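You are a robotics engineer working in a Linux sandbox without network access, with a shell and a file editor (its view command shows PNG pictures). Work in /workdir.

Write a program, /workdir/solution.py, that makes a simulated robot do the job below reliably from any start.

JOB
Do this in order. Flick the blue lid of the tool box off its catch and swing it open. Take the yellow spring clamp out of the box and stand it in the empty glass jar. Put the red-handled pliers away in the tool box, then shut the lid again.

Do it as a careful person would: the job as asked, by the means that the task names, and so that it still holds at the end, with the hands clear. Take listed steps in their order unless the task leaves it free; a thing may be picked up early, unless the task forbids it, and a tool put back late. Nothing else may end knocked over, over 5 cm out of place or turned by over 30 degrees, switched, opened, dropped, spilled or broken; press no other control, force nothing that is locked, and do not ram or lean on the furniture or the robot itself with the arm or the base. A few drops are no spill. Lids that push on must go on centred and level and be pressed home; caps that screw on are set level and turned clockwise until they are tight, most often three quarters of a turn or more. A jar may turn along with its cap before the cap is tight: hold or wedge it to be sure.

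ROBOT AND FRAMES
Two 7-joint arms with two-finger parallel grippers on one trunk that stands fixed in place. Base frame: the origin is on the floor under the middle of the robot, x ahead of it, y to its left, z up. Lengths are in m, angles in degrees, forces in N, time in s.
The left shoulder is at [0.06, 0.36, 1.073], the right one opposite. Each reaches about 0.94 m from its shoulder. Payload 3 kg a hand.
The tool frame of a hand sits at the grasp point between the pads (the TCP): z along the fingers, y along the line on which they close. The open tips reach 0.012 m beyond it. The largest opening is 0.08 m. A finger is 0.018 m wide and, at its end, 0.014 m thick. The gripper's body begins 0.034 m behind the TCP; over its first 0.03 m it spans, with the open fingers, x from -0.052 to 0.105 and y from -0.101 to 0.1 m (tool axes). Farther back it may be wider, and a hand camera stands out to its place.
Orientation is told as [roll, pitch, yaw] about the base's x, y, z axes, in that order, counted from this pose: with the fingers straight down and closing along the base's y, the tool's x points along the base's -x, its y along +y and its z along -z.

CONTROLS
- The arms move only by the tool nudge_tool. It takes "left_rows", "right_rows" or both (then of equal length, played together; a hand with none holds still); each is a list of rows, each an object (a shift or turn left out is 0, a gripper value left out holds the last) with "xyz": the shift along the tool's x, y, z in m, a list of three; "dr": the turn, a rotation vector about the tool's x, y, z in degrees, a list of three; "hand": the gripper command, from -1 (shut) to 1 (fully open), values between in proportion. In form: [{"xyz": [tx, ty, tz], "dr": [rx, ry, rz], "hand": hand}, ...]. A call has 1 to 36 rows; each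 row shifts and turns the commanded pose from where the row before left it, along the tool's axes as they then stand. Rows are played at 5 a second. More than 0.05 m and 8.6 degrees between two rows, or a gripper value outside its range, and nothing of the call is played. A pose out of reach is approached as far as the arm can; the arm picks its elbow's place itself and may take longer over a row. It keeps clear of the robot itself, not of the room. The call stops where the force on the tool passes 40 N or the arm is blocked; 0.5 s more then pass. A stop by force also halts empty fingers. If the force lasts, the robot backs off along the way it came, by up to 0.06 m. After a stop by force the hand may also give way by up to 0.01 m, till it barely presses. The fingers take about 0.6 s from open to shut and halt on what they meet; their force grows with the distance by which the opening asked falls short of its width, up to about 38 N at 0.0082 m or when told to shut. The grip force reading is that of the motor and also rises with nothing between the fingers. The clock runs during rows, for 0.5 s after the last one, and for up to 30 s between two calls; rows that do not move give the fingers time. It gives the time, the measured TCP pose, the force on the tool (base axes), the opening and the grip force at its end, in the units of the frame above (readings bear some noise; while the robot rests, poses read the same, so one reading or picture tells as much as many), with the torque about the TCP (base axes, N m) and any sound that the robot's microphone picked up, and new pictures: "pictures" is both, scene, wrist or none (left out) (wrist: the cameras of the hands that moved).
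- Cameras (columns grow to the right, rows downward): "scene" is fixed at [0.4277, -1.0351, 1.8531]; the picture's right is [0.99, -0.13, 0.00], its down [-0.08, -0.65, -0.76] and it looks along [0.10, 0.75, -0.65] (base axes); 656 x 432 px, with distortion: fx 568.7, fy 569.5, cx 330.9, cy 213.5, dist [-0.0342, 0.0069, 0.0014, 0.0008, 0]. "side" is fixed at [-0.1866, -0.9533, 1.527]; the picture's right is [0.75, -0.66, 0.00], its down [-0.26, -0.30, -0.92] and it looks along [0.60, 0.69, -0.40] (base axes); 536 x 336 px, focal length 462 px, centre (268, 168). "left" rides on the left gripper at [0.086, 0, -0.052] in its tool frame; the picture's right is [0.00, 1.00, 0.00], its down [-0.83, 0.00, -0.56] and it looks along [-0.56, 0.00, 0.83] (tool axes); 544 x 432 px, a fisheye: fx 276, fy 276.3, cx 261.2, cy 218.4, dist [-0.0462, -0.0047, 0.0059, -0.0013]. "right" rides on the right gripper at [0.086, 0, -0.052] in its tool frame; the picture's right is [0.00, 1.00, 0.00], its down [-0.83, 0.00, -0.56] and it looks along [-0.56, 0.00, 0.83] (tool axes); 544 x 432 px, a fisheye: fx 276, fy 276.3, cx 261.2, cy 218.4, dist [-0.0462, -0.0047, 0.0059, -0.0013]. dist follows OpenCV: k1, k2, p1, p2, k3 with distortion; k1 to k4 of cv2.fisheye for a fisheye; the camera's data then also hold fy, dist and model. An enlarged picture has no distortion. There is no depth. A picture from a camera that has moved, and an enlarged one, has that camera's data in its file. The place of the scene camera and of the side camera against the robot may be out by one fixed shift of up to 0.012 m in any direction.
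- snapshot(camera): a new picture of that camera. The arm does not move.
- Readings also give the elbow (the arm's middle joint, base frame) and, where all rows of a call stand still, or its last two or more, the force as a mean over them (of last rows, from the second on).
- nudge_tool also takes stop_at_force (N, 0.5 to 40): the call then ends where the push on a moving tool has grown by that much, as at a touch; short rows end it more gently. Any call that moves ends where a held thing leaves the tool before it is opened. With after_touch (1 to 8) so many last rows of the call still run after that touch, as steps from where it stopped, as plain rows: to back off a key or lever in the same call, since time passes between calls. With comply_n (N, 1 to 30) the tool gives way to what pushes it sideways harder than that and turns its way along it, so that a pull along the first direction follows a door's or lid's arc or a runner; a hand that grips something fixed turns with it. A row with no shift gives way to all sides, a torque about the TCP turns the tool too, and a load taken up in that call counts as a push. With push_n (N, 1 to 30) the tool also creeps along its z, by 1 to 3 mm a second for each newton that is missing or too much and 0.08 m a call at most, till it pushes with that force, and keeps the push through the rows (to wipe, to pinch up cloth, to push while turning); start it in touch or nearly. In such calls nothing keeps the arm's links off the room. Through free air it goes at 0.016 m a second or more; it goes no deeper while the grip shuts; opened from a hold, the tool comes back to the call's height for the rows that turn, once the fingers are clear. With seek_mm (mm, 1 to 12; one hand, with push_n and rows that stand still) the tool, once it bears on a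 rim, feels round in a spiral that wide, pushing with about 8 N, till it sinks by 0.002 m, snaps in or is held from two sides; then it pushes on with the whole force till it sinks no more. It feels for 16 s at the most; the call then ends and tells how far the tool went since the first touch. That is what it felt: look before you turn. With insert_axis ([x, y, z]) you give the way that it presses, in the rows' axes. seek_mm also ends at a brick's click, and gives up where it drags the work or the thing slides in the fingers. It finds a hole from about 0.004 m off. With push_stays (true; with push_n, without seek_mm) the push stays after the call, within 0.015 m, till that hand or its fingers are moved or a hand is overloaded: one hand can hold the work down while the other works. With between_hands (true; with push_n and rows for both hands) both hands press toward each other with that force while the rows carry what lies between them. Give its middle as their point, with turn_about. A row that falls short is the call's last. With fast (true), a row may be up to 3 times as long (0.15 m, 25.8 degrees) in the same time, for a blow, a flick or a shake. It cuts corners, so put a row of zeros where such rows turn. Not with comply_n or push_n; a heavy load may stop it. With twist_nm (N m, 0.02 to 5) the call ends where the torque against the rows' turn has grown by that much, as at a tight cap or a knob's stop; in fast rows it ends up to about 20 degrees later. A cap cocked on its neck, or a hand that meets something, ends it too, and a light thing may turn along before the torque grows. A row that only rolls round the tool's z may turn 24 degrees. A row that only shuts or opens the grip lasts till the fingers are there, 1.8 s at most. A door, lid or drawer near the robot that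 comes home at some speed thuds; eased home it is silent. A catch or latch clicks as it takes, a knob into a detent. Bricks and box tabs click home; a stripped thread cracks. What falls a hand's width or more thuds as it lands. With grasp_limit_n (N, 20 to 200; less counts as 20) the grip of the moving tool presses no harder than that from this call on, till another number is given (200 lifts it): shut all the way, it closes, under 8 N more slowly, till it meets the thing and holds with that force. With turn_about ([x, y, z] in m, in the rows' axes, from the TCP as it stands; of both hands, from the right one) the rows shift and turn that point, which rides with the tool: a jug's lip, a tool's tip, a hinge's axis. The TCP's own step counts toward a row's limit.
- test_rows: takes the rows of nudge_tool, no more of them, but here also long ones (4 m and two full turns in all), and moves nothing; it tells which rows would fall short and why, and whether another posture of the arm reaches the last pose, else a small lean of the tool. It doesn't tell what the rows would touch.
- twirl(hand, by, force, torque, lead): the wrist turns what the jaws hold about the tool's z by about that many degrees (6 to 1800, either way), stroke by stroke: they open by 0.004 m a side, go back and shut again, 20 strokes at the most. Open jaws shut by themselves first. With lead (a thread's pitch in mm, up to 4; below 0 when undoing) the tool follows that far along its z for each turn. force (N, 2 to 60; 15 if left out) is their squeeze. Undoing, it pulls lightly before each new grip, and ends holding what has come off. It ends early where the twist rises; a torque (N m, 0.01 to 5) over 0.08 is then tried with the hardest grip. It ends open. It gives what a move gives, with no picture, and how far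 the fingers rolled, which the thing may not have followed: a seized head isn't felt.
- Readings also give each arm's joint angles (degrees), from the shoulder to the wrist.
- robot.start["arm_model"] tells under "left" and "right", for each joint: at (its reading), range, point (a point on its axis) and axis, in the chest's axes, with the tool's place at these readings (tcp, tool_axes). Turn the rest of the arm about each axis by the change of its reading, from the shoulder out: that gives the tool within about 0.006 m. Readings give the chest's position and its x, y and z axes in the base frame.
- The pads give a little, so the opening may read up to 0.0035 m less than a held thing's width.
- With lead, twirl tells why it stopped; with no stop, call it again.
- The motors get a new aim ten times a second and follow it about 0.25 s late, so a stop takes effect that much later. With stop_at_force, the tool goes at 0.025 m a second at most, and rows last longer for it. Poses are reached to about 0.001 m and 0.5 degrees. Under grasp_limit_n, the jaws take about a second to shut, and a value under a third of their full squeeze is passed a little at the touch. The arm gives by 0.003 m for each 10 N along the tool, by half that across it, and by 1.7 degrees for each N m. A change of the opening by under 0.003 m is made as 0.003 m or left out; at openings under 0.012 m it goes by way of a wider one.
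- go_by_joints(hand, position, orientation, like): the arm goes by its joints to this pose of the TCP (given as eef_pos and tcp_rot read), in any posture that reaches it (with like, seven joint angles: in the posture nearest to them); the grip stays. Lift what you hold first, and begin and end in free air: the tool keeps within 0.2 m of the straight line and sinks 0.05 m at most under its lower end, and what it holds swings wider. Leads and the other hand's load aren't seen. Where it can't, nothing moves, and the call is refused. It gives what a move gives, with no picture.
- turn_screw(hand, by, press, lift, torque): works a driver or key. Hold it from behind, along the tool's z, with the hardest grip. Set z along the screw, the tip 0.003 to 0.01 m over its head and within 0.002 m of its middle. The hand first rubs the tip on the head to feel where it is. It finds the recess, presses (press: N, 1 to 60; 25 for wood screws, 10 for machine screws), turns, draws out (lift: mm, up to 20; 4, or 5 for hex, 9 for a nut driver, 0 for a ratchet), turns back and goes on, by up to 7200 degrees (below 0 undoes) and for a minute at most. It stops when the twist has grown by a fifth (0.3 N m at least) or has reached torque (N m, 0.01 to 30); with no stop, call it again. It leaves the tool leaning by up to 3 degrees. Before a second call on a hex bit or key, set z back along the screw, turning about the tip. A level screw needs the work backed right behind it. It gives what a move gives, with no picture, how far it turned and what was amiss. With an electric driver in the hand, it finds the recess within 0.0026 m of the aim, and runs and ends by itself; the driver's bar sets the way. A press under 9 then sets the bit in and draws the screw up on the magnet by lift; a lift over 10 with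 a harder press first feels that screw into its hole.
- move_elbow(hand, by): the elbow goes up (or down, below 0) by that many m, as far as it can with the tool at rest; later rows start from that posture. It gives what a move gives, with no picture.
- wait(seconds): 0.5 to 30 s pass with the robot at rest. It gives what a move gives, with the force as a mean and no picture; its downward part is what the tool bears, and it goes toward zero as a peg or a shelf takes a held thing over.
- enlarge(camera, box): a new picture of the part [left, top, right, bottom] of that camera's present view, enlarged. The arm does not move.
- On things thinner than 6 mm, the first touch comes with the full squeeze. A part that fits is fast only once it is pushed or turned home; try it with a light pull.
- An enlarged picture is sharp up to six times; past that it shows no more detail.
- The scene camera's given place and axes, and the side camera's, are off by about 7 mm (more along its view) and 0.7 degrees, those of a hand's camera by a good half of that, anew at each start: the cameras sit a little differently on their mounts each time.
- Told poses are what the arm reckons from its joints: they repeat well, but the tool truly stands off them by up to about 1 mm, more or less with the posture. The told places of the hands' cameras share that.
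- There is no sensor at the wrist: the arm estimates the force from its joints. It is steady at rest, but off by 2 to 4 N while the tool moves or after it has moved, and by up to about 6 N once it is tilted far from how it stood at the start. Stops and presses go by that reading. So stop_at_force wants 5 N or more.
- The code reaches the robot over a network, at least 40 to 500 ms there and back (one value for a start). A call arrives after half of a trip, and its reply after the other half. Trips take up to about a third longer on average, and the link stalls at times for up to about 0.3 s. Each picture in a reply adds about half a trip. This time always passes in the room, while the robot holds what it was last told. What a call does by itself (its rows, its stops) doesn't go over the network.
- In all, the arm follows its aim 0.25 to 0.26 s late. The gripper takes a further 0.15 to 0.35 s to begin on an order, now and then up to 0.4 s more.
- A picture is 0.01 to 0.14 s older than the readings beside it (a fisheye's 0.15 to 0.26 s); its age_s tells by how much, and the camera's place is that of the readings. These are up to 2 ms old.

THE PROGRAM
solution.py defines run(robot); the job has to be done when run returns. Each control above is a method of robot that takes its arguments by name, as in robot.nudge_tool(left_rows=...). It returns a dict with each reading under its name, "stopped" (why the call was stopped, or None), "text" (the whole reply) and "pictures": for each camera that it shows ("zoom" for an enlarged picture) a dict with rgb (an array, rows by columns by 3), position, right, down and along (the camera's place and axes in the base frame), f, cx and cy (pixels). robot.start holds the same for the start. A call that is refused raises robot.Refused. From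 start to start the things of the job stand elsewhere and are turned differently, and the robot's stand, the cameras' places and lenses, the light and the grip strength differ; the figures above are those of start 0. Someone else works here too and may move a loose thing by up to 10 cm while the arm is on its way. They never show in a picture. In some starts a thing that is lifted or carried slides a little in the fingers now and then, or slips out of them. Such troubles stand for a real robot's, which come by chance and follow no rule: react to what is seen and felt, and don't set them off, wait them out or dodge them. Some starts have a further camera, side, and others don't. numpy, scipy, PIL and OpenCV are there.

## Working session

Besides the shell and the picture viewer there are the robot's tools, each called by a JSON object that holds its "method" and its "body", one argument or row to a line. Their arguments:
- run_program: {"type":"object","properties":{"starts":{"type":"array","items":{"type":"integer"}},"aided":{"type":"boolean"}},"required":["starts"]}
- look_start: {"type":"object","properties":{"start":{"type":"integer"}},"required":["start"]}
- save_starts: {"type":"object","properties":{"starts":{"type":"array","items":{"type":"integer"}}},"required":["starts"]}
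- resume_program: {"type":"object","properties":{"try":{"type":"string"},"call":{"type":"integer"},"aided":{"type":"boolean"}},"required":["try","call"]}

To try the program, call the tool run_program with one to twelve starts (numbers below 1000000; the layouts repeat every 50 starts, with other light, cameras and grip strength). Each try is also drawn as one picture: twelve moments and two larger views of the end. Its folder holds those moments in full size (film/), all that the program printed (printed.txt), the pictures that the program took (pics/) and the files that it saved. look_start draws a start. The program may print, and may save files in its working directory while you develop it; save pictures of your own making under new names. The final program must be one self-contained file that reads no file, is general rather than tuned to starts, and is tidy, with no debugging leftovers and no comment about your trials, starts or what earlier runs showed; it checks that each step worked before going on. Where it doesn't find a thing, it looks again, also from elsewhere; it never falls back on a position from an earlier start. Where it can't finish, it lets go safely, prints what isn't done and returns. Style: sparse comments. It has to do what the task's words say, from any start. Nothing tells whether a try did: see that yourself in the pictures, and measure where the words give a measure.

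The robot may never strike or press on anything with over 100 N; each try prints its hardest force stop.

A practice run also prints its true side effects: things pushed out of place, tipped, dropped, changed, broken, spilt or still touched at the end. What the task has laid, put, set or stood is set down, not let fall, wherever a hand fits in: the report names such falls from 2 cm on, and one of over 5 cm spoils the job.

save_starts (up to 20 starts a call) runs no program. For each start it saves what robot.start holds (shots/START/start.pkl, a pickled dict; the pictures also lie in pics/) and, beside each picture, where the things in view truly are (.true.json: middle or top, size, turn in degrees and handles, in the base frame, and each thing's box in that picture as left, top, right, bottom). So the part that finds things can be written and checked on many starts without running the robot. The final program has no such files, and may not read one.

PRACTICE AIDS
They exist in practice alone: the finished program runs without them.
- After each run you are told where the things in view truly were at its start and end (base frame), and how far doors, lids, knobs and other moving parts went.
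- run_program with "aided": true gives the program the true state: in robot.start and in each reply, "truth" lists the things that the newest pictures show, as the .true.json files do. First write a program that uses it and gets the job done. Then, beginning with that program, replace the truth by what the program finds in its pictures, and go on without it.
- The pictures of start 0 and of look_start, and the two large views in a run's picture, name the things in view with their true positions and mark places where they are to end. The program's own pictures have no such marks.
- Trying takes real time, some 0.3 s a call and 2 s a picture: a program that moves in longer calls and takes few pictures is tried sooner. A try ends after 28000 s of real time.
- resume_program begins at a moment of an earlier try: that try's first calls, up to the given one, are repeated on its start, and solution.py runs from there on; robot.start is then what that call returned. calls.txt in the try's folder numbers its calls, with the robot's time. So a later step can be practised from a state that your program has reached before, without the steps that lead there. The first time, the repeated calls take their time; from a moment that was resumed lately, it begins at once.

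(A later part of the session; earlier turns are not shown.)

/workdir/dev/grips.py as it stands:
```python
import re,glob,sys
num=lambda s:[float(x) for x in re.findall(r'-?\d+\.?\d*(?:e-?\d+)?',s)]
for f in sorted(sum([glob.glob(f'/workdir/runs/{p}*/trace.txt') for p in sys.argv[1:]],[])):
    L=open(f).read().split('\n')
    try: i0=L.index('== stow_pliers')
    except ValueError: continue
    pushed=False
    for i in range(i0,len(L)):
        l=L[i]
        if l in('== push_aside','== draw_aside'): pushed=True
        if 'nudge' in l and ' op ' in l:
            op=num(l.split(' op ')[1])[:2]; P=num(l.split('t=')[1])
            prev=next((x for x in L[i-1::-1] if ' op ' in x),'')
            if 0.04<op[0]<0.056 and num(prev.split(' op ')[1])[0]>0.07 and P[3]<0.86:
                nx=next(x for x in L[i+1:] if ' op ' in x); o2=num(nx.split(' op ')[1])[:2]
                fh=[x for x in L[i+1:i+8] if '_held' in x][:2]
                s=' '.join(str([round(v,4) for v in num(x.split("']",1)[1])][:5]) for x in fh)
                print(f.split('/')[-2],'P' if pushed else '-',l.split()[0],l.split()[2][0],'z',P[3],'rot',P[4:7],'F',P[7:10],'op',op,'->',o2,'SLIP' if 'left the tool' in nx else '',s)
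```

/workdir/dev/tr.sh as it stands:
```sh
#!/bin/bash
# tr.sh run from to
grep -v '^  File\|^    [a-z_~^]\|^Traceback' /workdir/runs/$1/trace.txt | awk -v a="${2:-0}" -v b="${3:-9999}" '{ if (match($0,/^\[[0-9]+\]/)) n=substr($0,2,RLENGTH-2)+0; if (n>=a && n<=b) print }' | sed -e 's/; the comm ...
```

```bash
cd /workdir && python dev/grips.py 04 | cut -c1-230
```

```text
042_start52 P [87] l z 0.8341 rot [0.1, -5.0, -49.1] F [-0.2, -2.0, 1.4] op [0.0486, 22.8] -> [0.0486, 23.1]  [0.0089, 0.0003, 0.0068, 4.75, 2.25] [0.003, -0.0017, 0.0061, 5.4507, 0.6166]
042_start62 P [79] l z 0.8356 rot [-0.2, -5.0, -51.1] F [-0.1, 1.5, -0.2] op [0.0481, 44.1] -> [0.0481, 43.5]  [0.0047, 0.0, 0.0048, 15.25, 0.375] [0.0005, -0.0024, 0.0055, 14.4888, 0.0276]
042_start68 - [75] l z 0.8374 rot [-0.3, 44.0, -146.9] F [0.3, 0.9, -0.4] op [0.0482, 37.3] -> [0.0482, 38.0]  [-0.008, 0.0, 0.0081, 134.0, 0.75] [-0.0064, -0.0003, 0.0079, 134.2502, 0.3901]
042_start68 - [99] l z 0.8337 rot [-0.2, 0.0, -30.4] F [-1.0, 0.2, -1.1] op [0.0482, 37.8] -> [0.0482, 38.1]  [0.0027, 0.0, 0.0068, -0.0, 0.5625] [-0.0022, -0.0, 0.0036, 1.9674, 0.7338]
042_start69 P [187] l z 0.8352 rot [-0.2, -0.1, 52.2] F [1.9, -1.1, -0.4] op [0.0481, 41.8] -> [0.0481, 42.2]  [0.0011, 0.0, 0.0077, -177.75, -0.5625] [0.0025, -0.0009, 0.0044, 179.7371, -0.1757]
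042_start83 - [72] l z 0.8351 rot [0.1, 4.9, -19.4] F [-0.3, 0.1, 1.5] op [0.0483, 21.1] -> [0.0482, 20.2]  [-0.0017, -0.0, 0.0095, -177.25, -0.1875] [0.0013, -0.0002, 0.0056, 173.6669, -0.6594]
042_start87 - [74] l z 0.8346 rot [0.0, 0.2, -69.3] F [2.5, -0.7, 2.6] op [0.0493, 43.5] -> [0.0493, 43.1]  [-0.0033, 0.0001, 0.0082, 179.5, 1.5] [-0.0018, -0.0, 0.0048, 178.8382, 1.5177]
042_start95 P [140] l z 0.8364 rot [-0.1, -15.3, -46.9] F [-1.5, 0.5, 4.2] op [0.0502, 30.2] -> [0.05, 29.5]  [-0.0075, 0.0015, 0.0119, 29.6472, -8.1798] [-0.0068, 0.0035, 0.0076, 37.14, -8.3658]
042_start95 P [158] l z 0.8347 rot [-0.2, 0.0, 51.5] F [0.9, 0.0, 4.3] op [0.0482, 29.9] -> [0.0304, 0.1] SLIP 
042_start95 P [172] l z 0.8343 rot [0.0, 0.1, 53.3] F [-2.6, 0.1, 4.5] op [0.0482, 30.3] -> [0.0482, 29.3]  [0.0069, 0.0, 0.0082, 2.75, 0.375] [0.0001, 0.0005, 0.0067, 1.6244, 0.4495]
043_start102 P [81] l z 0.8341 rot [0.1, 0.0, 2.8] F [0.2, -0.1, 3.5] op [0.0483, 20.6] -> [0.033, 0.1] SLIP 
043_start102 P [92] l z 0.8341 rot [0.1, 0.0, -5.7] F [0.1, 0.3, 1.6] op [0.0479, 20.8] -> [0.0479, 20.4]  [0.0086, 0.0002, 0.0074, 2.5, 1.3125] [0.0014, 0.0006, 0.0056, 1.7997, 0.2377]
043_start112 P [87] l z 0.8333 rot [-0.1, 0.3, 38.1] F [-1.0, -1.0, 0.9] op [0.0484, 23.1] -> [0.0484, 23.7]  [0.0095, 0.0, 0.0067, 2.0, 0.1875] [-0.0015, -0.0002, 0.0061, 1.5572, -0.8135]
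043_start119 P [94] l z 0.8348 rot [0.2, -10.3, -37.2] F [-1.0, -0.6, 1.5] op [0.0498, 45.2] -> [0.0384, 0.1] SLIP 
043_start119 P [105] l z 0.8354 rot [-0.2, -5.0, -45.5] F [1.2, -1.2, 1.6] op [0.049, 44.4] -> [0.049, 44.6]  [0.0024, -0.0001, 0.0087, -171.76, 3.984] [0.0044, 0.0003, 0.006, -175.2117, 5.8832]
043_start145 P [83] l z 0.8353 rot [0.0, -0.2, -150.6] F [0.0, 0.8, 1.9] op [0.049, 35.6] -> [0.0482, 34.0]  [-0.0027, 0.0001, 0.0127, -175.5, 0.9375] [-0.0025, -0.0001, 0.0101, 179.7542, 1.7488]
043_start145 P [107] l z 0.8389 rot [-0.1, 0.0, -37.7] F [0.0, -2.2, 4.6] op [0.0506, 34.7] -> [0.0506, 34.8]  [0.0003, 0.0, 0.0082, -177.4862, -6.803] [0.0024, -0.0014, 0.0047, 179.9358, -10.0508]
047_start119 P [85] l z 0.8343 rot [-0.1, -9.8, -38.3] F [-0.7, -1.8, 3.2] op [0.0494, 44.9] -> [0.0802, 0.2]  
047_start119 P [96] l z 0.8341 rot [0.3, -10.0, -36.6] F [0.4, 0.0, 1.0] op [0.0483, 44.6] -> [0.0483, 44.8]  [0.0017, -0.0, 0.0064, -168.75, 1.875] [0.0046, 0.0001, 0.0023, -169.5174, 0.6576]
047_start145 P [89] l z 0.8324 rot [0.1, -0.3, 29.8] F [-0.4, -1.7, 4.7] op [0.0478, 35.0] -> [0.0478, 35.1]  [0.0221, 0.0006, -0.0067, 28.0, 1.3125] [-0.0034, 0.0011, 0.0052, 2.7196, -1.0927]
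047_start93 - [80] r z 0.8355 rot [0.1, -28.3, 4.7] F [0.1, -0.7, -0.7] op [0.0479, 22.0] -> [0.0479, 21.7]  [0.011, 0.0002, 0.0006, 30.0, 0.9375] [0.0114, 0.0004, -0.0012, 34.4408, 0.7392]
047_start93 - [109] r z 0.8331 rot [0.0, 4.9, -106.3] F [-0.9, -0.1, -0.3] op [0.0484, 21.6] -> [0.0484, 22.5]  [-0.0021, 0.0, 0.0076, 177.25, 0.9375] [0.0015, -0.0002, 0.0037, 173.5687, -0.1682]
047_start95 P [81] l z 0.8325 rot [-0.1, -0.1, -39.0] F [-3.7, -2.1, 6.9] op [0.0484, 30.2] -> [0.0484, 29.7]  [0.0055, -0.0001, 0.0062, -0.0, -1.5] [0.0016, 0.0007, 0.0035, 2.7006, -0.2602]
048_start206 - [69] l z 0.8341 rot [0.0, 14.9, -81.9] F [0.8, -0.3, 1.6] op [0.0493, 35.1] -> [0.08, 0.2]  
048_start206 - [82] l z 0.8344 rot [0.1, 15.2, -85.1] F [0.1, 0.2, 1.2] op [0.0499, 35.2] -> [0.0798, 0.0]  
048_start206 - [93] l z 0.8343 rot [0.0, 14.8, -87.4] F [-0.3, 0.2, 1.6] op [0.049, 34.5] -> [0.08, 0.0]  
048_start206 - [104] l z 0.8349 rot [0.0, 19.9, -81.6] F [1.4, -0.5, 2.6] op [0.0487, 34.9] -> [0.0487, 34.8]  [-0.0021, 0.0, 0.0087, 158.5, -0.75] [-0.002, 0.0008, 0.0058, 158.2669, 0.2134]
048_start218 - [71] l z 0.8345 rot [-0.1, 19.8, -136.8] F [-0.5, 0.0, 0.1] op [0.0488, 43.6] -> [0.0798, 0.0]  
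048_start218 - [84] l z 0.8346 rot [0.1, 20.0, -141.6] F [0.2, 0.0, 0.2] op [0.0485, 43.7] -> [0.0485, 44.1]  [-0.0039, -0.0, 0.008, 160.75, -1.3125] [-0.0029, 0.0016, 0.0069, 158.3334, 0.424]
048_start225 - [79] l z 0.8342 rot [0.0, -15.1, 96.6] F [-1.1, 0.0, 2.4] op [0.0484, 21.3] -> [0.0484, 20.8]  [0.0038, 0.0, 0.0064, -165.25, -0.9375] [0.007, -0.0003, 0.0028, -166.0088, -0.9367]
048_start226 - [91] l z 0.8361 rot [0.1, 43.9, -15.1] F [-2.2, -0.3, 3.8] op [0.0478, 44.6] -> [0.0478, 44.9]  [-0.0034, 0.0001, 0.0094, -28.5, 0.9375] [-0.0049, -0.0004, 0.0104, -44.727, 0.568]
048_start226 - [111] l z 0.8361 rot [0.0, 43.5, -14.4] F [0.1, 1.3, 1.7] op [0.0476, 44.9] -> [0.0476, 44.0]  [-0.0026, 0.0001, 0.0077, -21.25, 0.9375] [-0.0076, 0.0004, 0.0086, -42.3191, 0.633]
048_start226 - [128] l z 0.8359 rot [0.1, 43.9, -22.5] F [-0.3, -0.1, 0.5] op [0.0476, 45.4] -> [0.0476, 45.1]  [-0.0027, 0.0, 0.0079, -21.5, 0.5625] [-0.008, -0.0, 0.0102, -42.4169, 1.0594]
048_start228 - [71] l z 0.8356 rot [-0.1, 27.9, -60.9] F [-1.1, -0.5, 1.3] op [0.0488, 43.5] -> [0.0799, 0.0]  
048_start228 - [82] l z 0.8356 rot [0.2, 28.2, -60.7] F [-1.1, -1.2, 0.3] op [0.0488, 43.1] -> [0.0799, 0.1]  
048_start228 - [93] l z 0.8352 rot [0.0, 28.1, -60.9] F [-2.7, 0.2, 1.8] op [0.0492, 44.1] -> [0.0799, 0.1]  
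048_start228 - [104] l z 0.8355 rot [-0.1, 28.1, -60.7] F [-1.8, -0.2, 0.3] op [0.0488, 43.8] -> [0.0488, 43.6]  [-0.006, 0.0, 0.0088, 153.5, 0.75] [-0.0045, -0.0005, 0.0063, 152.3623, -0.1267]
048_start243 - [74] r z 0.8359 rot [-0.2, 28.0, -175.8] F [0.7, -0.3, 4.2] op [0.049, 25.4] -> [0.0798, 0.0]  
048_start243 - [88] r z 0.8357 rot [-0.1, 28.0, -175.9] F [-0.8, -1.8, 4.1] op [0.049, 25.4] -> [0.08, 0.1]  
048_start243 - [102] r z 0.8357 rot [-0.2, 27.9, -176.0] F [-1.1, 3.4, 4.4] op [0.049, 25.6] -> [0.08, 0.0]  
048_start243 - [116] r z 0.8362 rot [-0.2, 35.9, -175.9] F [1.6, 2.2, 3.7] op [0.0484, 24.9] -> [0.0484, 25.0]  [-0.0059, -0.0, 0.0087, 144.75, 0.75] [-0.0034, -0.0006, 0.0071, 142.1789, -0.1397]
048_start243 - [137] r z 0.8331 rot [0.0, 0.2, -75.1] F [1.1, -1.2, 2.9] op [0.0484, 24.3] -> [0.0484, 25.0]  [0.0048, 0.0001, 0.007, 0.25, 1.125] [-0.0015, -0.0009, 0.0056, 2.0364, 0.1923]
```

View /workdir/runs/048_start226/film.png

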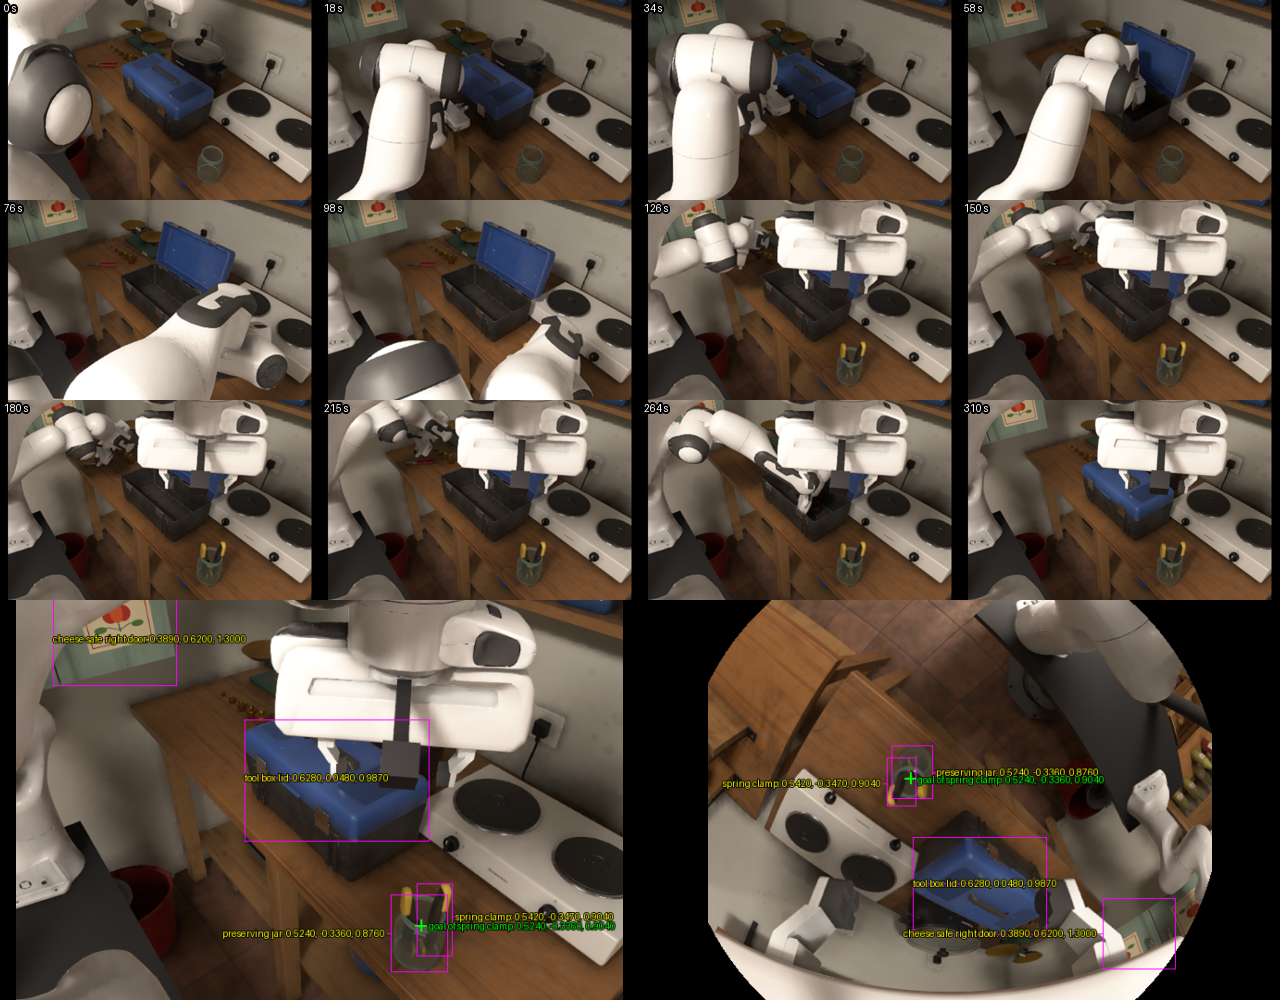

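{"method": "run_program", "body": {
  "starts": [226],
  "aided": true
}}

```text
start 226: the program ran to its end; ended at 272 s after 137 calls; force stops 0; side effects: none; picture: runs/049_start226/film.png
truly, at the start (base frame, m): tool box lid middle [0.629, 0.05, 0.987], turned to -0.0 degrees (shut 0.0, open 105.0); preserving jar middle [0.531, -0.332, 0.876], turned -17.0 degrees; pliers middle [0.581, 0.59, 0.828], turned 146.0 degrees; cheese safe right door middle [0.389, 0.62, 1.3], turned to 0.0 degrees (shut 0.0, open 95.0)
truly, at the end (base frame, m): tool box lid middle [0.631, 0.049, 0.987], turned to -0.0 degrees (shut 0.0, open 105.0); spring clamp middle [0.54, -0.348, 0.904], turned -73.0 degrees; preserving jar middle [0.523, -0.338, 0.876], turned -14.0 degrees; pliers middle [0.638, 0.056, 0.832], turned -41.0 degrees; tool box top [0.632, 0.049, 0.824], turned -90.0 degrees; cheese safe right door middle [0.389, 0.62, 1.3], turned to 0.0 degrees (shut 0.0, open 95.0)
truly, parts that move: tool box lid turns from 0 (shut) to 105 (open) degrees: -0 at the start, -0 to 105 on the way, -0 at the end; cheese safe right door turns from 0 (shut) to 95 (open) degrees: 0 at the start, 0 to 0 on the way, 0 at the end; cheese safe left door turns from 0 (shut) to 95 (open) degrees: 0 at the start, 0 to 0 on the way, 0 at the end; jam table spoon drawer slides from 0 (shut) to 352 (open) mm: 0 at the start, 0 to 0 on the way, 0 at the end; left hot plate heat dial turns from 210 (shut) to 0 (open) degrees: 210 at the start, 210 to 210 on the way, 210 at the end; jam table lid drawer slides from 0 (shut) to 352 (open) mm: 0 at the start, 0 to 0 on the way, 0 at the end; raisins tin lid turns from 0 (shut) to 105 (open) degrees: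 -0 at the start, -0 to -0 on the way, -0 at the end; vanilla tin lid turns from 0 (shut) to 105 (open) degrees: -0 at the start, -0 to -0 on the way, -0 at the end
[70] Trying to put the pliers in the box: the pliers slid toward the fingertips.
[84] Trying to put the pliers in the box: the pliers slipped out of the fingers.
[95] Trying to put the pliers in the box: the pliers slipped out of the fingers.
[137] Done.
```

```bash
cd /workdir && W=240 dev/tr.sh 049_start226 58 125 | grep -v 'go_by\|travel'
```

```text
[58] look left 
 > find_lying 15 ['pliers'] (([ 0.5724, 0.5854, 145.125 ]), (0.8947522))
== hover
[59] nudge left t=116.7 [0.6518, 0.5297, 0.9358] [-0.3, 44.2, -35.2] F [0.3, -1.6, 0.3] op 0.0801 0.0 q [1, 42, -11, 79, -22, 93, -39]
[60] look left 
 > find_lying 16 ['pliers'] (([ 0.573 , 0.5858, 146.25 ]), (0.97393215))
[61] nudge left t=118.5 [0.5728, 0.5859, 0.8857] [0.0, 43.9, -33.7] F [-0.3, -1.9, 0.5] op 0.0801 0.0 q [-2, 34, -13, 101, -25, 78, -37]
[62] look left 
 > find_lying 17 ['pliers'] (([ 0.5732, 0.5862, 145.875 ]), (0.98210585))
[63] nudge left t=120.0 [0.5733, 0.586, 0.8632] [0.0, 44.0, -34.2] F [0.7, -0.9, 0.9] op 0.0801 0.0 q [-3, 36, -13, 101, -25, 76, -36]
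[64] nudge left t=122.4 [0.5731, 0.5863, 0.8357] [-0.1, 43.8, -34.2] F [-0.1, -1.7, 3.7] op 0.0801 0.1 q [-3, 39, -12, 100, -25, 74, -35]
[65] nudge left t=124.3 [0.5735, 0.5867, 0.8357] [-0.1, 43.7, -34.2] F [0.5, -0.6, 1.9] op 0.0476 44.7 q [-3, 39, -12, 100, -25, 74, -35]
[66] nudge left t=127.4 [0.653, 0.532, 0.9357] [0.0, 44.2, -34.2] F [0.3, -0.9, -1.5] op 0.0476 44.5 q [1, 42, -11, 79, -22, 94, -38]
[67] look left pliers: [0.661, 0.535, 0.928] yaw=146.0 tilt=1 foot=[0.918, 0.938]
 > find_held 18 ['pliers'] (([-0.0045, 0. , 0.0079]), ([-27.5 , 0.375, -0. ]), (0.5915575154516433))
 > fit_held 18 ['pliers'] (([-0.0073, -0.0004, 0.012 ]), ([-42.8215, -0.2446, -0.4327]), (0.4625))
 bite 9.0
== lay_down
[68] nudge left t=136.0 [0.5727, 0.5868, 0.8356] [-0.1, 43.8, -34.2] F [-1.2, -0.8, 2.1] op 0.0476 45.0 q [-3, 39, -12, 100, -25, 74, -35] stopped in row 36 (left hand): the force on the tool changed by as much as was asked; the commanded p
[69] nudge left t=137.7 [0.5721, 0.5861, 0.8357] [-0.1, 43.9, -34.2] F [0.0, -0.7, 1.2] op 0.0632 0.1 q [-3, 39, -12, 100, -25, 74, -35]
[70] nudge left t=140.8 [0.6529, 0.5304, 0.9356] [0.0, 44.3, -34.1] F [-0.7, -1.2, -1.3] op 0.0632 0.0 q [1, 42, -10, 78, -22, 94, -38]
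Trying to put the pliers in the box: the pliers slid toward the fingertips.
== stow_pliers
== locate
[71] nudge left t=146.7 [0.5682, 0.4465, 1.1014] [0.0, -20.1, 90.2] F [1.8, 0.3, 0.1] op 0.0632 0.1 q [12, -8, -15, 124, -24, 65, 98]
[72] look left pliers: [0.58, 0.59, 0.828] yaw=146.0 tilt=1 foot=[0.818, 0.837]
 > find_lying 19 ['pliers'] (([ 0.5746, 0.582 , 144.75 ]), (0.8612679))
== hover
[77] nudge left t=155.9 [0.6039, 0.5612, 0.9693] [0.1, -15.1, 144.8] F [1.0, -0.6, -0.1] op 0.0801 0.1 q [50, 67, -88, 107, 53, 82, 92]
[78] look left 
 > find_lying 20 ['pliers'] (([ 0.5765, 0.5837, 145.5 ]), (0.9630264))
[79] nudge left t=157.7 [0.5758, 0.5835, 0.8839] [-0.2, -15.2, 145.3] F [-0.4, -0.5, 0.4] op 0.0801 0.0 q [49, 71, -81, 113, 60, 73, 88]
[80] look left 
 > find_lying 21 ['pliers'] (([ 0.5749, 0.5839, 145.5 ]), (0.9651959))
[81] nudge left t=159.1 [0.5746, 0.584, 0.8624] [-0.3, -15.2, 145.3] F [0.3, -2.1, 0.3] op 0.0801 0.0 q [48, 72, -79, 114, 61, 71, 88]
[82] nudge left t=161.6 [0.5746, 0.5839, 0.8347] [-0.1, -15.1, 145.3] F [-0.7, -1.4, 3.0] op 0.0801 0.1 q [47, 73, -76, 113, 64, 70, 88]
[83] nudge left t=163.9 [0.5748, 0.5834, 0.8347] [-0.1, -15.1, 145.6] F [0.0, -1.0, 3.6] op 0.0481 44.9 q [47, 73, -76, 113, 63, 70, 89]
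[84] nudge left t=165.6 [0.5828, 0.5782, 0.9068] [-0.2, -15.0, 145.6] F [-0.3, 0.1, -1.0] op 0.0 32.9 q [49, 69, -83, 112, 58, 75, 90] stopped in row 6 (left hand): the held thing left the tool
Trying to put the pliers in the box: the pliers slipped out of the fingers.
== stow_pliers
== locate
[85] nudge left t=169.1 [0.568, 0.448, 1.1018] [-0.2, -19.9, 90.1] F [1.9, 0.2, -0.7] op 0.0 33.1 q [83, 60, -107, 122, 41, 73, 50]
[86] look left pliers: [0.577, 0.59, 0.828] yaw=146.0 tilt=1 foot=[0.818, 0.837]
 > find_lying 22 ['pliers'] (([ 0.571 , 0.5811, 145.125 ]), (0.8664643))
== hover
[87] nudge left t=172.6 [0.6006, 0.5601, 0.9693] [0.0, -15.1, 145.2] F [2.0, -0.5, 1.1] op 0.0 33.4 q [50, 67, -88, 108, 53, 82, 92]
[88] nudge left t=174.2 [0.6007, 0.5606, 0.9696] [0.0, -15.1, 145.2] F [1.2, 0.3, -0.2] op 0.0801 0.0 q [50, 67, -88, 108, 53, 82, 92]
[89] look left 
 > find_lying 23 ['pliers'] (([ 0.5738, 0.5841, 146.25 ]), (0.9692762))
[90] nudge left t=176.1 [0.5739, 0.585, 0.8841] [0.1, -15.1, 146.1] F [0.5, -0.6, 1.0] op 0.0801 0.1 q [48, 70, -81, 113, 59, 74, 89]
[91] look left 
 > find_lying 24 ['pliers'] (([ 0.5717, 0.5847, 146.25 ]), (0.96461713))
[92] nudge left t=177.6 [0.5718, 0.5846, 0.862] [0.1, -15.1, 146.1] F [0.2, -0.4, 0.5] op 0.0801 0.1 q [48, 71, -79, 114, 61, 72, 89]
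[93] nudge left t=180.0 [0.572, 0.5848, 0.8347] [0.0, -15.1, 146.1] F [0.5, -1.8, 2.7] op 0.0798 0.1 q [47, 72, -76, 114, 63, 69, 89]
[94] nudge left t=182.0 [0.5721, 0.5846, 0.8347] [-0.1, -15.1, 146.1] F [0.5, -1.4, 3.0] op 0.0481 44.6 q [47, 72, -76, 114, 63, 69, 89]
[95] nudge left t=184.5 [0.5978, 0.5673, 0.9588] [-0.3, -15.0, 146.2] F [0.6, -1.4, 0.4] op 0.0382 0.0 q [50, 67, -87, 108, 54, 81, 93] stopped in row 11 (left hand): the held thing left the tool
Trying to put the pliers in the box: the pliers slipped out of the fingers.
== stow_pliers
== locate
[96] nudge left t=188.2 [0.5681, 0.4472, 1.1014] [-0.1, -20.0, 90.2] F [1.5, 0.1, -0.3] op 0.0 32.3 q [83, 59, -107, 122, 40, 73, 50]
[97] look left pliers: [0.552, 0.518, 0.828] yaw=137.0 tilt=179 foot=[0.818, 0.837]
 > find_lying 25 ['pliers'] (([ 0.5567, 0.5217, 137.125 ]), (0.8900243))
== hover
[98] nudge left t=191.8 [0.566, 0.5135, 0.973] [-0.1, -5.1, 136.9] F [-0.6, -0.7, 1.2] op 0.0 32.3 q [64, 60, -92, 122, 58, 75, 82]
[99] nudge left t=193.5 [0.566, 0.5138, 0.9732] [-0.1, -5.1, 137.1] F [-0.5, -0.2, 0.9] op 0.0796 0.0 q [64, 60, -92, 122, 58, 76, 82]
[100] look left 
 > find_lying 26 ['pliers'] (([ 0.5575, 0.525 , 136.375 ]), (0.98284787))
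[101] nudge left t=195.2 [0.5575, 0.5248, 0.8832] [0.0, -5.1, 136.6] F [1.1, -1.5, -0.3] op 0.0796 0.0 q [59, 63, -81, 125, 66, 67, 78]
[102] look left 
 > find_lying 27 ['pliers'] (([ 0.5566, 0.5251, 136.75 ]), (0.9803213))
[103] nudge left t=196.5 [0.5566, 0.5256, 0.8608] [0.0, -5.1, 136.6] F [0.1, -0.2, -0.2] op 0.0796 0.0 q [58, 64, -78, 125, 68, 65, 77]
[104] nudge left t=199.0 [0.5567, 0.5249, 0.8337] [0.0, -5.1, 136.6] F [2.2, -0.3, 0.3] op 0.0796 0.0 q [56, 65, -75, 125, 71, 63, 76]
[105] nudge left t=201.2 [0.5567, 0.5248, 0.8337] [0.0, -5.1, 136.6] F [2.2, -0.2, 0.3] op 0.0484 45.0 q [56, 65, -75, 125, 71, 63, 76]
[106] nudge left t=204.0 [0.5659, 0.5175, 0.9733] [0.0, -5.2, 136.6] F [0.7, -0.1, -3.1] op 0.0484 45.0 q [63, 60, -92, 122, 58, 75, 82]
[107] look left pliers: [0.561, 0.511, 0.967] yaw=137.0 tilt=179 foot=[0.958, 0.977]
 > find_held 28 ['pliers'] (([ 0.0007, -0. , 0.0075]), ([-173.5 , 1.125, 180. ]), (0.9854958403481378))
 > fit_held 28 ['pliers'] (([ 0.0023, -0.0001, 0.0055]), ([-174.1056, -0.4784, 178.8275]), (0.6581196581196581))
 bite 14.6
== aim_at_box
[108] nudge left t=209.5 [0.6127, 0.0472, 1.0604] [-0.2, -0.3, 1.3] F [0.5, -1.0, -0.8] op 0.0478 43.0 q [90, 43, -79, 97, 44, 77, 5]
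[109] look left pliers: [0.606, 0.055, 1.055] yaw=1.0 tilt=179 foot=[1.046, 1.063]
 > fit_box 29 [] (([0.6204, 0.047 , 0.5409]), (105.00131034051779), (0.6233766233766234))
[110] nudge left t=212.3 [0.63, 0.0461, 1.0282] [1.0, -6.1, -40.7] F [0.9, 0.0, -1.3] op 0.0478 42.1 q [87, 38, -71, 102, 42, 64, -37]
[111] look left pliers: [0.63, 0.056, 1.022] yaw=-41.0 tilt=172 foot=[1.002, 1.043]
 > find_held 30 ['pliers'] (([ 0.0023, -0.0001, 0.006 ]), ([-177.3785, -1.5359, 178.8019]), (0.9598160030153062))
 > fit_held 30 ['pliers'] (([0.0036, 0.0002, 0.0012]), ([179.547 , -0.4538, 179.0674]), (0.6949152542372882))
 bite 18.5
[112] nudge left t=214.2 [0.6266, 0.0446, 1.0237] [1.0, 0.3, -41.2] F [1.4, 0.5, -1.2] op 0.0478 43.3 q [84, 41, -69, 97, 39, 71, -35]
[113] look left pliers: [0.626, 0.055, 1.018] yaw=-41.0 tilt=178 foot=[1.007, 1.03]
 > find_held 31 ['pliers'] (([0.0037, 0.0001, 0.0049]), ([177.7879, -0.9876, 179.0538]), (0.9769198473718431))
 > fit_held 31 ['pliers'] (([0.0027, 0.0002, 0.0017]), ([179.4966, -0.2937, 179.107 ]), (0.6864406779661016))
 bite 18.0
== lay_down
[114] nudge left t=222.5 [0.6259, 0.0447, 0.847] [1.0, 0.2, -41.3] F [0.4, -0.1, -1.7] op 0.0476 42.6 q [77, 53, -56, 102, 52, 56, -42]
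[115] nudge left t=224.5 [0.6249, 0.0449, 0.8374] [0.6, 0.3, -41.4] F [1.3, 0.0, -0.9] op 0.0476 42.5 q [76, 53, -55, 101, 52, 55, -42] stopped in row 6 (left hand): the force on the tool changed by as much as was asked; the commanded pose 
[116] nudge left t=226.3 [0.6257, 0.0452, 0.8375] [0.9, 0.2, -40.9] F [1.1, 0.5, 2.1] op 0.0637 0.0 q [76, 53, -55, 101, 52, 55, -41]
[117] nudge left t=229.6 [0.6271, 0.0436, 1.0235] [1.1, 0.6, -40.9] F [0.8, 0.1, -2.2] op 0.0637 0.0 q [83, 40, -68, 96, 38, 71, -34]
[118] look left lid: [0.793, 0.051, 1.037] now=105.0; pliers: [0.624, 0.056, 0.832] yaw=-41.0 tilt=179 foot=[0.822, 0.841]; box: [0.618, 0.048, 0.881] yaw=-89.0 tilt=0 foot=[0.82, 0.943]
 > find_lying 32 ['pliers'] (([ 0.6226, 0.0487, 318.875 ]), (0.9217017))
== shut_lid
== lower_lid
[119] nudge left t=235.3 [0.4959, 0.3956, 1.3323] [0.1, -0.5, 45.5] F [1.6, -0.9, 0.4] op 0.0637 0.0 q [99, 36, -131, 98, 28, 106, 15]
[120] nudge left t=236.2 [0.5005, 0.4, 1.3292] [0.1, 0.1, 45.0] F [0.1, 0.1, 0.5] op 0.0637 0.0 q [98, 35, -130, 97, 27, 106, 15]
[121] nudge right t=242.0 [0.7386, 0.0465, 1.1841] [-0.7, 43.1, 179.9] F [0.3, -0.1, -1.0] op 0.0798 0.0 q [21, 26, 17, 80, -44, 44, -123]
[122] nudge right t=242.9 [0.7367, 0.0477, 1.1822] [0.2, 43.3, -179.5] F [0.9, 0.2, -0.6] op 0.0798 0.1 q [22, 26, 16, 80, -44, 45, -122]
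[123] look right 
 > fit_box 33 [] (([0.6175, 0.0479, 0.9237]), (105.13944396864379), (0.9166666666666666))
[124] nudge right t=244.3 [0.7887, 0.0505, 1.1822] [0.1, 43.1, -179.1] F [-0.3, 0.5, 0.0] op 0.0798 0.0 q [22, 37, 16, 64, -42, 48, -129]
[125] nudge right t=246.6 [0.7826, 0.0504, 1.1588] [0.1, 43.3, -179.1] F [1.3, -0.9, 0.7] op 0.0798 0.1 q [22, 35, 16, 69, -44, 45, -126]
```

```bash
cd /workdir && W=240 dev/tr.sh 048_start243 0 20 && cat src/50_plan.py && cat src/30_arm.py
```

```text
== survey
[1] look right 
[2] look left 
 > find_shut_box [] (([ 0.5234, -0.4422, -45.9375]), (0.62912834))
 > find_jar 1 [] (([ 0.7932, -0.1505]), (0.017433129605792817))
== locate_jar
[3] nudge left t=4.7 [0.3395, 0.1998, 1.3292] [-0.1, 0.3, 45.2] F [0.9, -1.3, -0.4] op 0.08 0.1 q [32, -37, -2, 115, -1, 102, 76]
 travel left [ 33. -37. -2. 115. -1. 102. 76.] True
[4] nudge right t=7.9 [0.2078, -0.6635, 1.12] [0.1, -0.1, -45.9] F [-1.6, 1.4, 0.3] op 0.08 0.2 q [-30, -46, -28, 147, -20, 76, 1]
 travel right [-29. -46. -28. 147. -20. 76. 1.] True
[5] look right 
 > find_jar 3 [] (([ 0.1252, -0.8072]), (0.05261667569478353))
== open_lid
[6] go_by right t=13.6 [0.2896, -0.5811, 1.1295] [5.3, -0.9, -10.6] F [-2.2, -0.9, 0.5] op 0.08 0.0 q [7, -58, -40, 146, -28, 85, -4]
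[7] go_by right t=15.7 [0.3467, -0.4804, 1.1063] [12.7, -1.8, 26.2] F [-1.4, -1.6, 0.9] op 0.08 0.2 q [39, -67, -50, 146, -32, 92, -13]
[8] go_by right t=18.0 [0.367, -0.3503, 1.0573] [21.1, -3.0, 64.8] F [-0.5, -1.3, 1.3] op 0.08 0.0 q [77, -82, -62, 145, -40, 102, -16]
[9] go_by right t=20.0 [0.3152, -0.2035, 0.9914] [30.7, -5.4, 105.7] F [-1.0, 0.0, 1.0] op 0.08 0.1 q [110, -84, -74, 145, -44, 104, -26]
[10] go_by right t=21.8 [0.3413, -0.275, 0.9132] [17.2, 44.6, 124.1] F [-1.9, 0.7, -0.9] op 0.08 0.1 q [120, -68, -81, 156, -76, 120, -22]
Trying to open the lid: it found no way there; nothing moved.
== open_lid
[11] nudge right t=27.9 [0.3916, -0.3047, 0.9648] [-5.9, 90.0, 128.6] F [-6.6, 3.1, -2.7] op 0.08 0.1 q [98, -6, -51, 167, -89, 95, -16]
 travel right [ 130. -44. -88. 168. -105. 132. -20.] True
[12] nudge right t=30.2 [0.3914, -0.3044, 0.9648] [20.7, 90.0, 155.2] F [-4.2, 2.4, -1.4] op 0.0 17.1 q [98, -6, -50, 167, -88, 95, -16]
[13] look right 
 > fit_box 4 [] (([ 0.5153, -0.4465, -45.2034]), (0.3291356256417404), (1.0))
== flick
[14] nudge right t=32.6 [0.4203, -0.3504, 0.8856] [-167.4, 89.8, -32.5] F [-3.8, 3.0, -0.9] op 0.0 16.8 q [88, 25, -48, 162, -91, 72, 0]
[15] nudge right t=34.5 [0.4357, -0.3649, 0.8851] [-166.8, 90.0, -32.0] F [-4.8, 3.5, -0.3] op 0.0 16.7 q [86, 26, -49, 161, -95, 70, 0]
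[16] nudge right t=36.2 [0.4364, -0.3662, 0.9754] [18.1, 89.9, 153.0] F [-3.6, 1.7, -4.0] op 0.0 16.8 q [68, -10, -39, 169, -107, 90, -20]
[17] nudge right t=39.1 [0.4343, -0.3641, 0.9303] [-154.1, 90.0, -19.3] F [-4.1, 2.8, 0.0] op 0.0 16.7 q [70, 6, -38, 165, -102, 84, -9]
[18] nudge right t=41.4 [0.3824, -0.3109, 0.9649] [-159.3, 90.0, -24.3] F [-4.3, 1.7, -1.5] op 0.0 16.5 q [77, -6, -29, 169, -88, 94, -16]
[19] look right 
 > fit_box 5 [] (([ 0.5166, -0.4479, -45.3229]), (2.4247431441590486), (0.9642857142857143))
== raise_lid
[20] nudge right t=45.5 [0.4044, -0.3336, 0.9639] [-179.6, 76.3, -44.9] F [-3.6, 2.1, -1.0] op 0.0 16.4 q [75, 10, -30, 165, -90, 99, -6]
 travel right [ 75. 10. -30. 165. -90. 99. -6.] True
# ---------------------------------------------------------------- keeping clear
# Blocks are x from, x to, y from, y to, z from, z to. The furniture is told from the box's place.

ROBOT = [[-0.2, 0.17, -0.5, 0.5, 0, 0.74], [-0.2, -0.07, -0.06, 0.06, 0, 2],
         [-0.01, 0.13, 0.29, 0.43, 0, 1.12], [-0.01, 0.13, -0.43, -0.29, 0, 1.12]]
COUNTER = [[-0.2, 0.45, -1.3, 0.8, 0.6, TABLE_Z]]
FURNITURE = [[0.45, 1, -2, 2, 0, 2], [-2, 1, 0.8, 1, 0, 2], [0.285, 0.45, -0.7, 0.8, 1.26, 1.45],
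             [-2, -0.69, 0.5, 0.8, 0, 2], [-0.7, -0.075, 0.555, 0.8, 1.03, 1.6], [-0.44, -0.36, 0.52, 0.56, 1.2, 1.4],
             [0.155, 0.42, -0.085, 0.265, 0.82, 1.06], [0.1, 0.42, -0.63, -0.135, 0.82, 0.905],
             [0.08, 0.12, 0.43, 0.72, 0.82, 0.88], [0.2, 0.35, 0.38, 0.78, 0.82, 0.96],
             [0, 0.4, -1.2, -0.85, 0.82, 1.25]]
BOX_WALLS = [[-0.102, -0.094, -0.197, 0.197, TABLE_Z, BOX_RIM], [0.094, 0.11, -0.197, 0.197, TABLE_Z, BOX_RIM],
             [-0.102, 0.11, 0.189, 0.197, TABLE_Z, BOX_RIM], [-0.102, 0.11, -0.197, -0.189, TABLE_Z, BOX_RIM]]
LID = [[-0.22, 0, -0.198, 0.198, 0, 0.06], [-0.125, -0.085, -0.08, 0.08, 0.06, 0.09]]
JAR = [[-0.042, 0.042, -0.042, 0.042, TABLE_Z, JAR_RIM]]
JAR_UNSEEN = [[-0.19, 0.1, -0.72, -0.22, TABLE_Z, JAR_RIM]]
CLAMP_IN_JAR = [[-0.04, 0.04, -0.04, 0.04, JAR_RIM, 1.0]]


@dataclass
class Way:
    """A row of tool poses that would do a step; cost says how little it is liked."""
    poses: list
    cost: float = 0.0
    note: object = None


class Planner:
    """Picks hands, postures and routes that keep the arms clear of the room and of each other."""

    def __init__(self, hands):
        self.hands = hands
        self.things = {}
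        self.random = np.random.default_rng(0)
        self.put("robot", ROBOT, (np.zeros(3), np.eye(3)))

    def put(self, name, blocks, pose):
        self.things[name] = (np.array(blocks, float).reshape(-1, 3, 2), pose)

    def distances(self, points, names):
        nearest = np.full(points.shape[:-1], 1.0, np.float32)
        for name in names:
            blocks, (origin, axes) = self.things[name]
            inside = ((points - origin) @ axes).astype(np.float32)
            for block in blocks.astype(np.float32):
                beyond = np.maximum(np.maximum(block[:, 0] - inside, inside - block[:, 1]), 0)
                nearest = np.minimum(nearest, np.sqrt(np.einsum("...i,...i", beyond, beyond)))
        return nearest

    def from_other_arm(self, hand, points):
        other = next(h for h in self.hands if h is not hand)
        position, axes = other.pose()
        parts = np.vstack([other.BODY, other.fingers(other.opening())])
        centres = np.vstack([other.arm.balls(other.joints())[0], position + parts[:, :3] @ axes.T])
        radii = np.concatenate([other.arm.radii, parts[:, 3]]) + 0.02
        return (cdist(points.reshape(-1, 3), centres) - radii).min(1).reshape(points.shape[:-1])

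    def clearance(self, hand, points, radii, skip):
        nearest = self.distances(points, set(self.things) - set(skip))
        if "other arm" not in skip:
            nearest = np.minimum(nearest, self.from_other_arm(hand, points))
        return (nearest - radii).min(-1)

    def arm_clearance(self, hand, q, skip=()):
        balls = hand.arm.balls(q.reshape(-1, 7))
        return self.clearance(hand, balls, hand.arm.radii + 0.004, skip).reshape(q.shape[:-1])

    def tool_clearance(self, hand, positions, axes, opening, touch=(), skip=()):
        """The fingers and their load may touch some things; others are skipped altogether."""
        result = np.inf
        for parts, left_out in ((hand.BODY, skip), (hand.fingers(opening), (*touch, *skip))):
            points = positions[..., None, :] + parts[:, :3] @ np.swapaxes(axes, -1, -2)
            result = np.minimum(result, self.clearance(hand, points, parts[:, 3], left_out))
        return result

    def postures(self, hand, positions, axes, skip):
        """First postures from which the arm can keep to these rows of poses: each with its cost and its row."""
        arm, now, rows = hand.arm, hand.joints(), np.arange(len(positions))
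        approaches = [fill_in([hand.aim, first], 0.05, 15) for first in zip(positions[:, 0], axes[:, 0])]
        direct, kept = arm.track(*stacked(approaches), np.tile(now, (len(rows), 1)))
        rows = np.concatenate([rows[kept], np.resize(rows, 900)])
        seeds = np.vstack([direct[kept, -1], self.random.uniform(arm.low + 15, arm.high - 15, (900, 7))])
        detour = (np.arange(len(rows)) >= kept.sum()) * (3.0 if hand.held else 1.5) + hand.parked
        first, there = arm.solve(positions[rows, 0], axes[rows, 0], seeds, 30)
        if not there.any():
            return []
        rows, first, detour = rows[there], first[there], detour[there]
        q, kept = arm.track(positions[rows], axes[rows], first)
        cost = (detour + 0.012 * np.abs(first - now).max(1) + arm.strain(q.reshape(-1, 7)).reshape(len(q), -1).max(1)
                + 2 * crowding(self.arm_clearance(hand, q, skip).min(1)))
        return [(cost[k], rows[k], first[k]) for k in np.flatnonzero(kept & np.isfinite(cost))]

    def rank(self, ways, hands, opening=None, touch=(), skip=(), margin=0.0):
        """The ways that can be done, best first, each with a hand and a first posture for it."""
        positions, axes = stacked([way.poses[:1] + fill_in(way.poses, 0.05, 15) for way in ways])
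        options = []
        for hand in hands:
            room = self.tool_clearance(hand, positions, axes, hand.opening() if opening is None else opening,
                                       (*touch, "counter"), skip).min(1)
            cost = np.array([way.cost for way in ways]) + crowding(room - margin)
            order = np.argsort(cost)[:np.isfinite(cost).sum()]
            for liked in filter(len, (order[:60], order[60::len(order) // 150 + 1])):
                found = self.postures(hand, positions[liked], axes[liked], skip)
                options += [(cost[liked[k]] + effort, ways[liked[k]], hand, first) for effort, k, first in found]
                if found:
                    break
        if not options:
            raise OutOfReach("no arm can get there without touching something")
        return [option[1:] for option in sorted(options, key=lambda option: option[0])]

    def best_hand(self, ways, skip=(), **options):
        return self.rank(ways, self.hands, skip=(*skip, "other arm"), **options)[0][1]

    def bring(self, hand, ways, **options):
        """Brings the hand to the start of the best way that it has a route to."""
        tried = []
        for way, _, posture in self.rank(ways, [hand], **options):
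            if len(tried) < 8 and all(np.abs(posture - other).max() > 30 for other in tried):
                if self.travel(hand, way.poses[0], posture):
                    return way
                tried.append(posture)
        raise Trouble(f"no clear route for the {hand.side} arm")

    def route_clearance(self, hand, q):
        positions, axes, _ = hand.arm.forward(q.reshape(-1, 7))
        tool = self.tool_clearance(hand, positions, axes, hand.opening()).reshape(q.shape[:-1])
        return np.minimum(tool, self.arm_clearance(hand, q)), positions.reshape(*q.shape[:-1], 3)

    def travel(self, hand, pose, goal):
        """Moves the hand to the pose, with its arm in about the goal posture; False if no route is clear."""
        now = hand.joints()
        ends, _ = self.route_clearance(hand, np.array([now, goal]))
        q, kept = hand.arm.track(*stacked([fill_in([hand.aim, pose], 0.02, 7)]), now[None])
        if kept[0] and np.abs(q[0, -1] - goal).max() < 15:
            if self.route_clearance(hand, q[0])[0].min() > min(0.02, ends.min() - 0.004):
                hand.move(pose, step=0.025 if hand.held else 0.04)
                return True
        share = np.linspace(0, 1, 41)
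        needed = np.minimum(0.03, np.minimum(ends[0] + 0.2 * share, ends[1] + 0.2 * (1 - share)) - 0.004)
        for vias, spread in ((1, 15), (1, 40), (2, 30), (2, 55), (3, 45), (3, 70)):
            nodes = np.tile(np.linspace(now, goal, vias + 2), (250, 1, 1))
            nodes[1:, 1:-1] += self.random.normal(0, spread, (249, vias, 7)) * self.random.random((249, 1, 1))
            nodes[:, 1:-1] = np.clip(nodes[:, 1:-1], hand.arm.low + 5, hand.arm.high - 5)
            weights = np.clip(1 - np.abs(share[:, None] * (vias + 1) - np.arange(vias + 2)), 0, 1)
            room, positions = self.route_clearance(hand, weights @ nodes)
            length = np.linalg.norm(np.diff(positions, axis=1), axis=2).sum(1)
            cost = length + 0.003 * np.abs(np.diff(nodes, axis=1)).max(2).sum(1) + 0.1 * crowding(room[:, 3:-3].min(1))
            if hand.held:
                cost += 10 * self.distances(positions * [1, 1, 0] + TABLE_Z * UP, ("counter",)).max(1)
            cost = np.where((room > needed).all(1), cost, np.inf)
            if np.isfinite(cost.min()):
                stops = [start + (end - start) * part for start, end in itertools.pairwise(nodes[cost.argmin()])
                         for part in np.linspace(0, 1, int(np.abs(end - start).max() / 40) + 2)[1:]]
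                for stop in stops[:-1]:
                    hand.go_by_joints(stop)
                hand.go_by_joints(goal, pose)
                return True
        return False


def stacked(rows):
    """Rows of poses as arrays of one length."""
    longest = max(map(len, rows))
    rows = [row + row[-1:] * (longest - len(row)) for row in rows]
    return np.array([[pose[0] for pose in row] for row in rows]), np.array([[pose[1] for pose in row] for row in rows])


def crowding(clearance):
    return np.where(clearance > 0, 0.03 / (np.abs(clearance) + 0.004), np.inf)


# ---------------------------------------------------------------- arms

class Arm:
    """Kinematics of one arm, for many postures at a time, and balls that cover it."""

    def __init__(self, start, hand):
        model = start["arm_model"][hand]
        chest, origin = np.array(start["chest axes"], float).T, np.array(start["chest position"], float)
        self.zero = np.array(model["at"], float)
        self.low, self.high = np.array(model["range"], float).T
        self.points = np.array(model["point"]) @ chest.T + origin
        self.axes = unit(np.array(model["axis"]) @ chest.T)
        self.tcp = chest @ model["tcp"] + origin
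        self.tool = chest @ np.array(model["tool_axes"]).T
        self.cross = np.cross(np.eye(3), self.axes[:, None])
        self.cover()

    def cover(self):
        shoulder, elbow, wrist = self.points[[1, 3, 5]]
        upper = self.axes[2] * np.sign(self.axes[2] @ (elbow - shoulder))
        fore = self.axes[4] * np.sign(self.axes[4] @ (wrist - elbow))
        finger = self.tool[:, 2]
        hub = self.tcp + finger * ((wrist - self.tcp) @ finger)
        bulge = unit(np.cross(hub - wrist, finger))
        balls = [(3, shoulder + 0.25 * upper, 0.068)]
        balls += [(4, elbow + d * self.axes[3], 0.064) for d in (-0.055, 0, 0.055)]
        balls += [(5, wrist - d * fore + b * bulge, r) for d, b, r in (
            (0.29, 0, 0.064), (0.22, 0.005, 0.06), (0.16, 0.05, 0.05), (0.11, 0.085, 0.036),
            (0.06, 0.09, 0.038), (0, 0.08, 0.054), (0, 0.03, 0.055))]
        balls += [(6, wrist, 0.055)] + [(6, hub + d * finger, 0.052) for d in (-0.045, 0.01, 0.065)]
        self.link = np.array([b[0] for b in balls])
        self.centres = np.array([b[1] for b in balls])
        self.radii = np.array([b[2] for b in balls])

    def links(self, q):
        angle = np.radians(np.atleast_2d(q) - self.zero)[..., None, None]
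        own = np.eye(3) + np.sin(angle) * self.cross + (1 - np.cos(angle)) * (self.cross @ self.cross)
        shift = self.points - np.einsum("nkij,kj->nki", own, self.points)
        turns, shifts = [np.tile(np.eye(3), (len(own), 1, 1))], [np.zeros((len(own), 3))]
        for k in range(7):
            shifts.append(shifts[-1] + np.einsum("nij,nj->ni", turns[-1], shift[:, k]))
            turns.append(turns[-1] @ own[:, k])
        return np.stack(turns, 1), np.stack(shifts, 1)

    def forward(self, q):
        """TCP places, tool axes and Jacobians (turns weighted as 0.25 m a radian)."""
        turns, shifts = self.links(q)
        tcp = turns[:, 7] @ self.tcp + shifts[:, 7]
        points = np.einsum("nkij,kj->nki", turns[:, :7], self.points) + shifts[:, :7]
        axes = np.einsum("nkij,kj->nki", turns[:, :7], self.axes)
        jacobian = np.concatenate([np.cross(axes, tcp[:, None] - points), 0.25 * axes], -1)
        return tcp, turns[:, 7] @ self.tool, jacobian.transpose(0, 2, 1)

    def balls(self, q):
        turns, shifts = self.links(q)
        return (turns[:, self.link] @ self.centres[..., None])[..., 0] + shifts[:, self.link]

    def solve(self, position, axes, q, rounds):
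        """Postures near q that reach the poses, and which of them got there."""
        q = np.atleast_2d(q).astype(float)
        for left in range(rounds, -1, -1):
            tcp, tool, jacobian = self.forward(q)
            turn = Rotation.from_matrix(axes @ tool.transpose(0, 2, 1)).as_rotvec()
            error = np.concatenate([position - tcp, 0.25 * turn], -1)
            size = np.linalg.norm(error, axis=1)
            if not left or size.max() < 1e-4:
                return q, size < 5e-4
            square = jacobian @ jacobian.transpose(0, 2, 1) + 1e-4 * np.eye(6)
            step = np.degrees(np.einsum("nik,ni->nk", jacobian, np.linalg.solve(square, error[..., None])[..., 0]))
            step *= np.minimum(1, 20 / np.maximum(np.abs(step).max(1, keepdims=True), 1e-9))
            q = np.clip(q + step, self.low, self.high)

    def track(self, positions, axes, q):
        """Follows rows of poses (one row for each posture); gives the postures and which rows were kept to."""
        postures, kept = [], np.ones(len(q), bool)
        for k in range(positions.shape[1]):
            moved, there = self.solve(positions[:, k], axes[:, k], q, 5)
            kept &= there & (np.abs(moved - q).max(1) < 35)
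            q = moved
            postures.append(q)
        return np.stack(postures, 1), kept

    def strain(self, q):
        """Grows near the joints' limits and near singular postures."""
        margin = np.minimum(q - self.low, self.high - q)
        weakest = np.linalg.svd(self.forward(q)[2], compute_uv=False)[:, -1]
        return (np.clip(1 - margin / 18, 0, 1) ** 2).sum(1) * 4 + np.clip(1 - weakest / 0.06, 0, 1) ** 2 * 4
```

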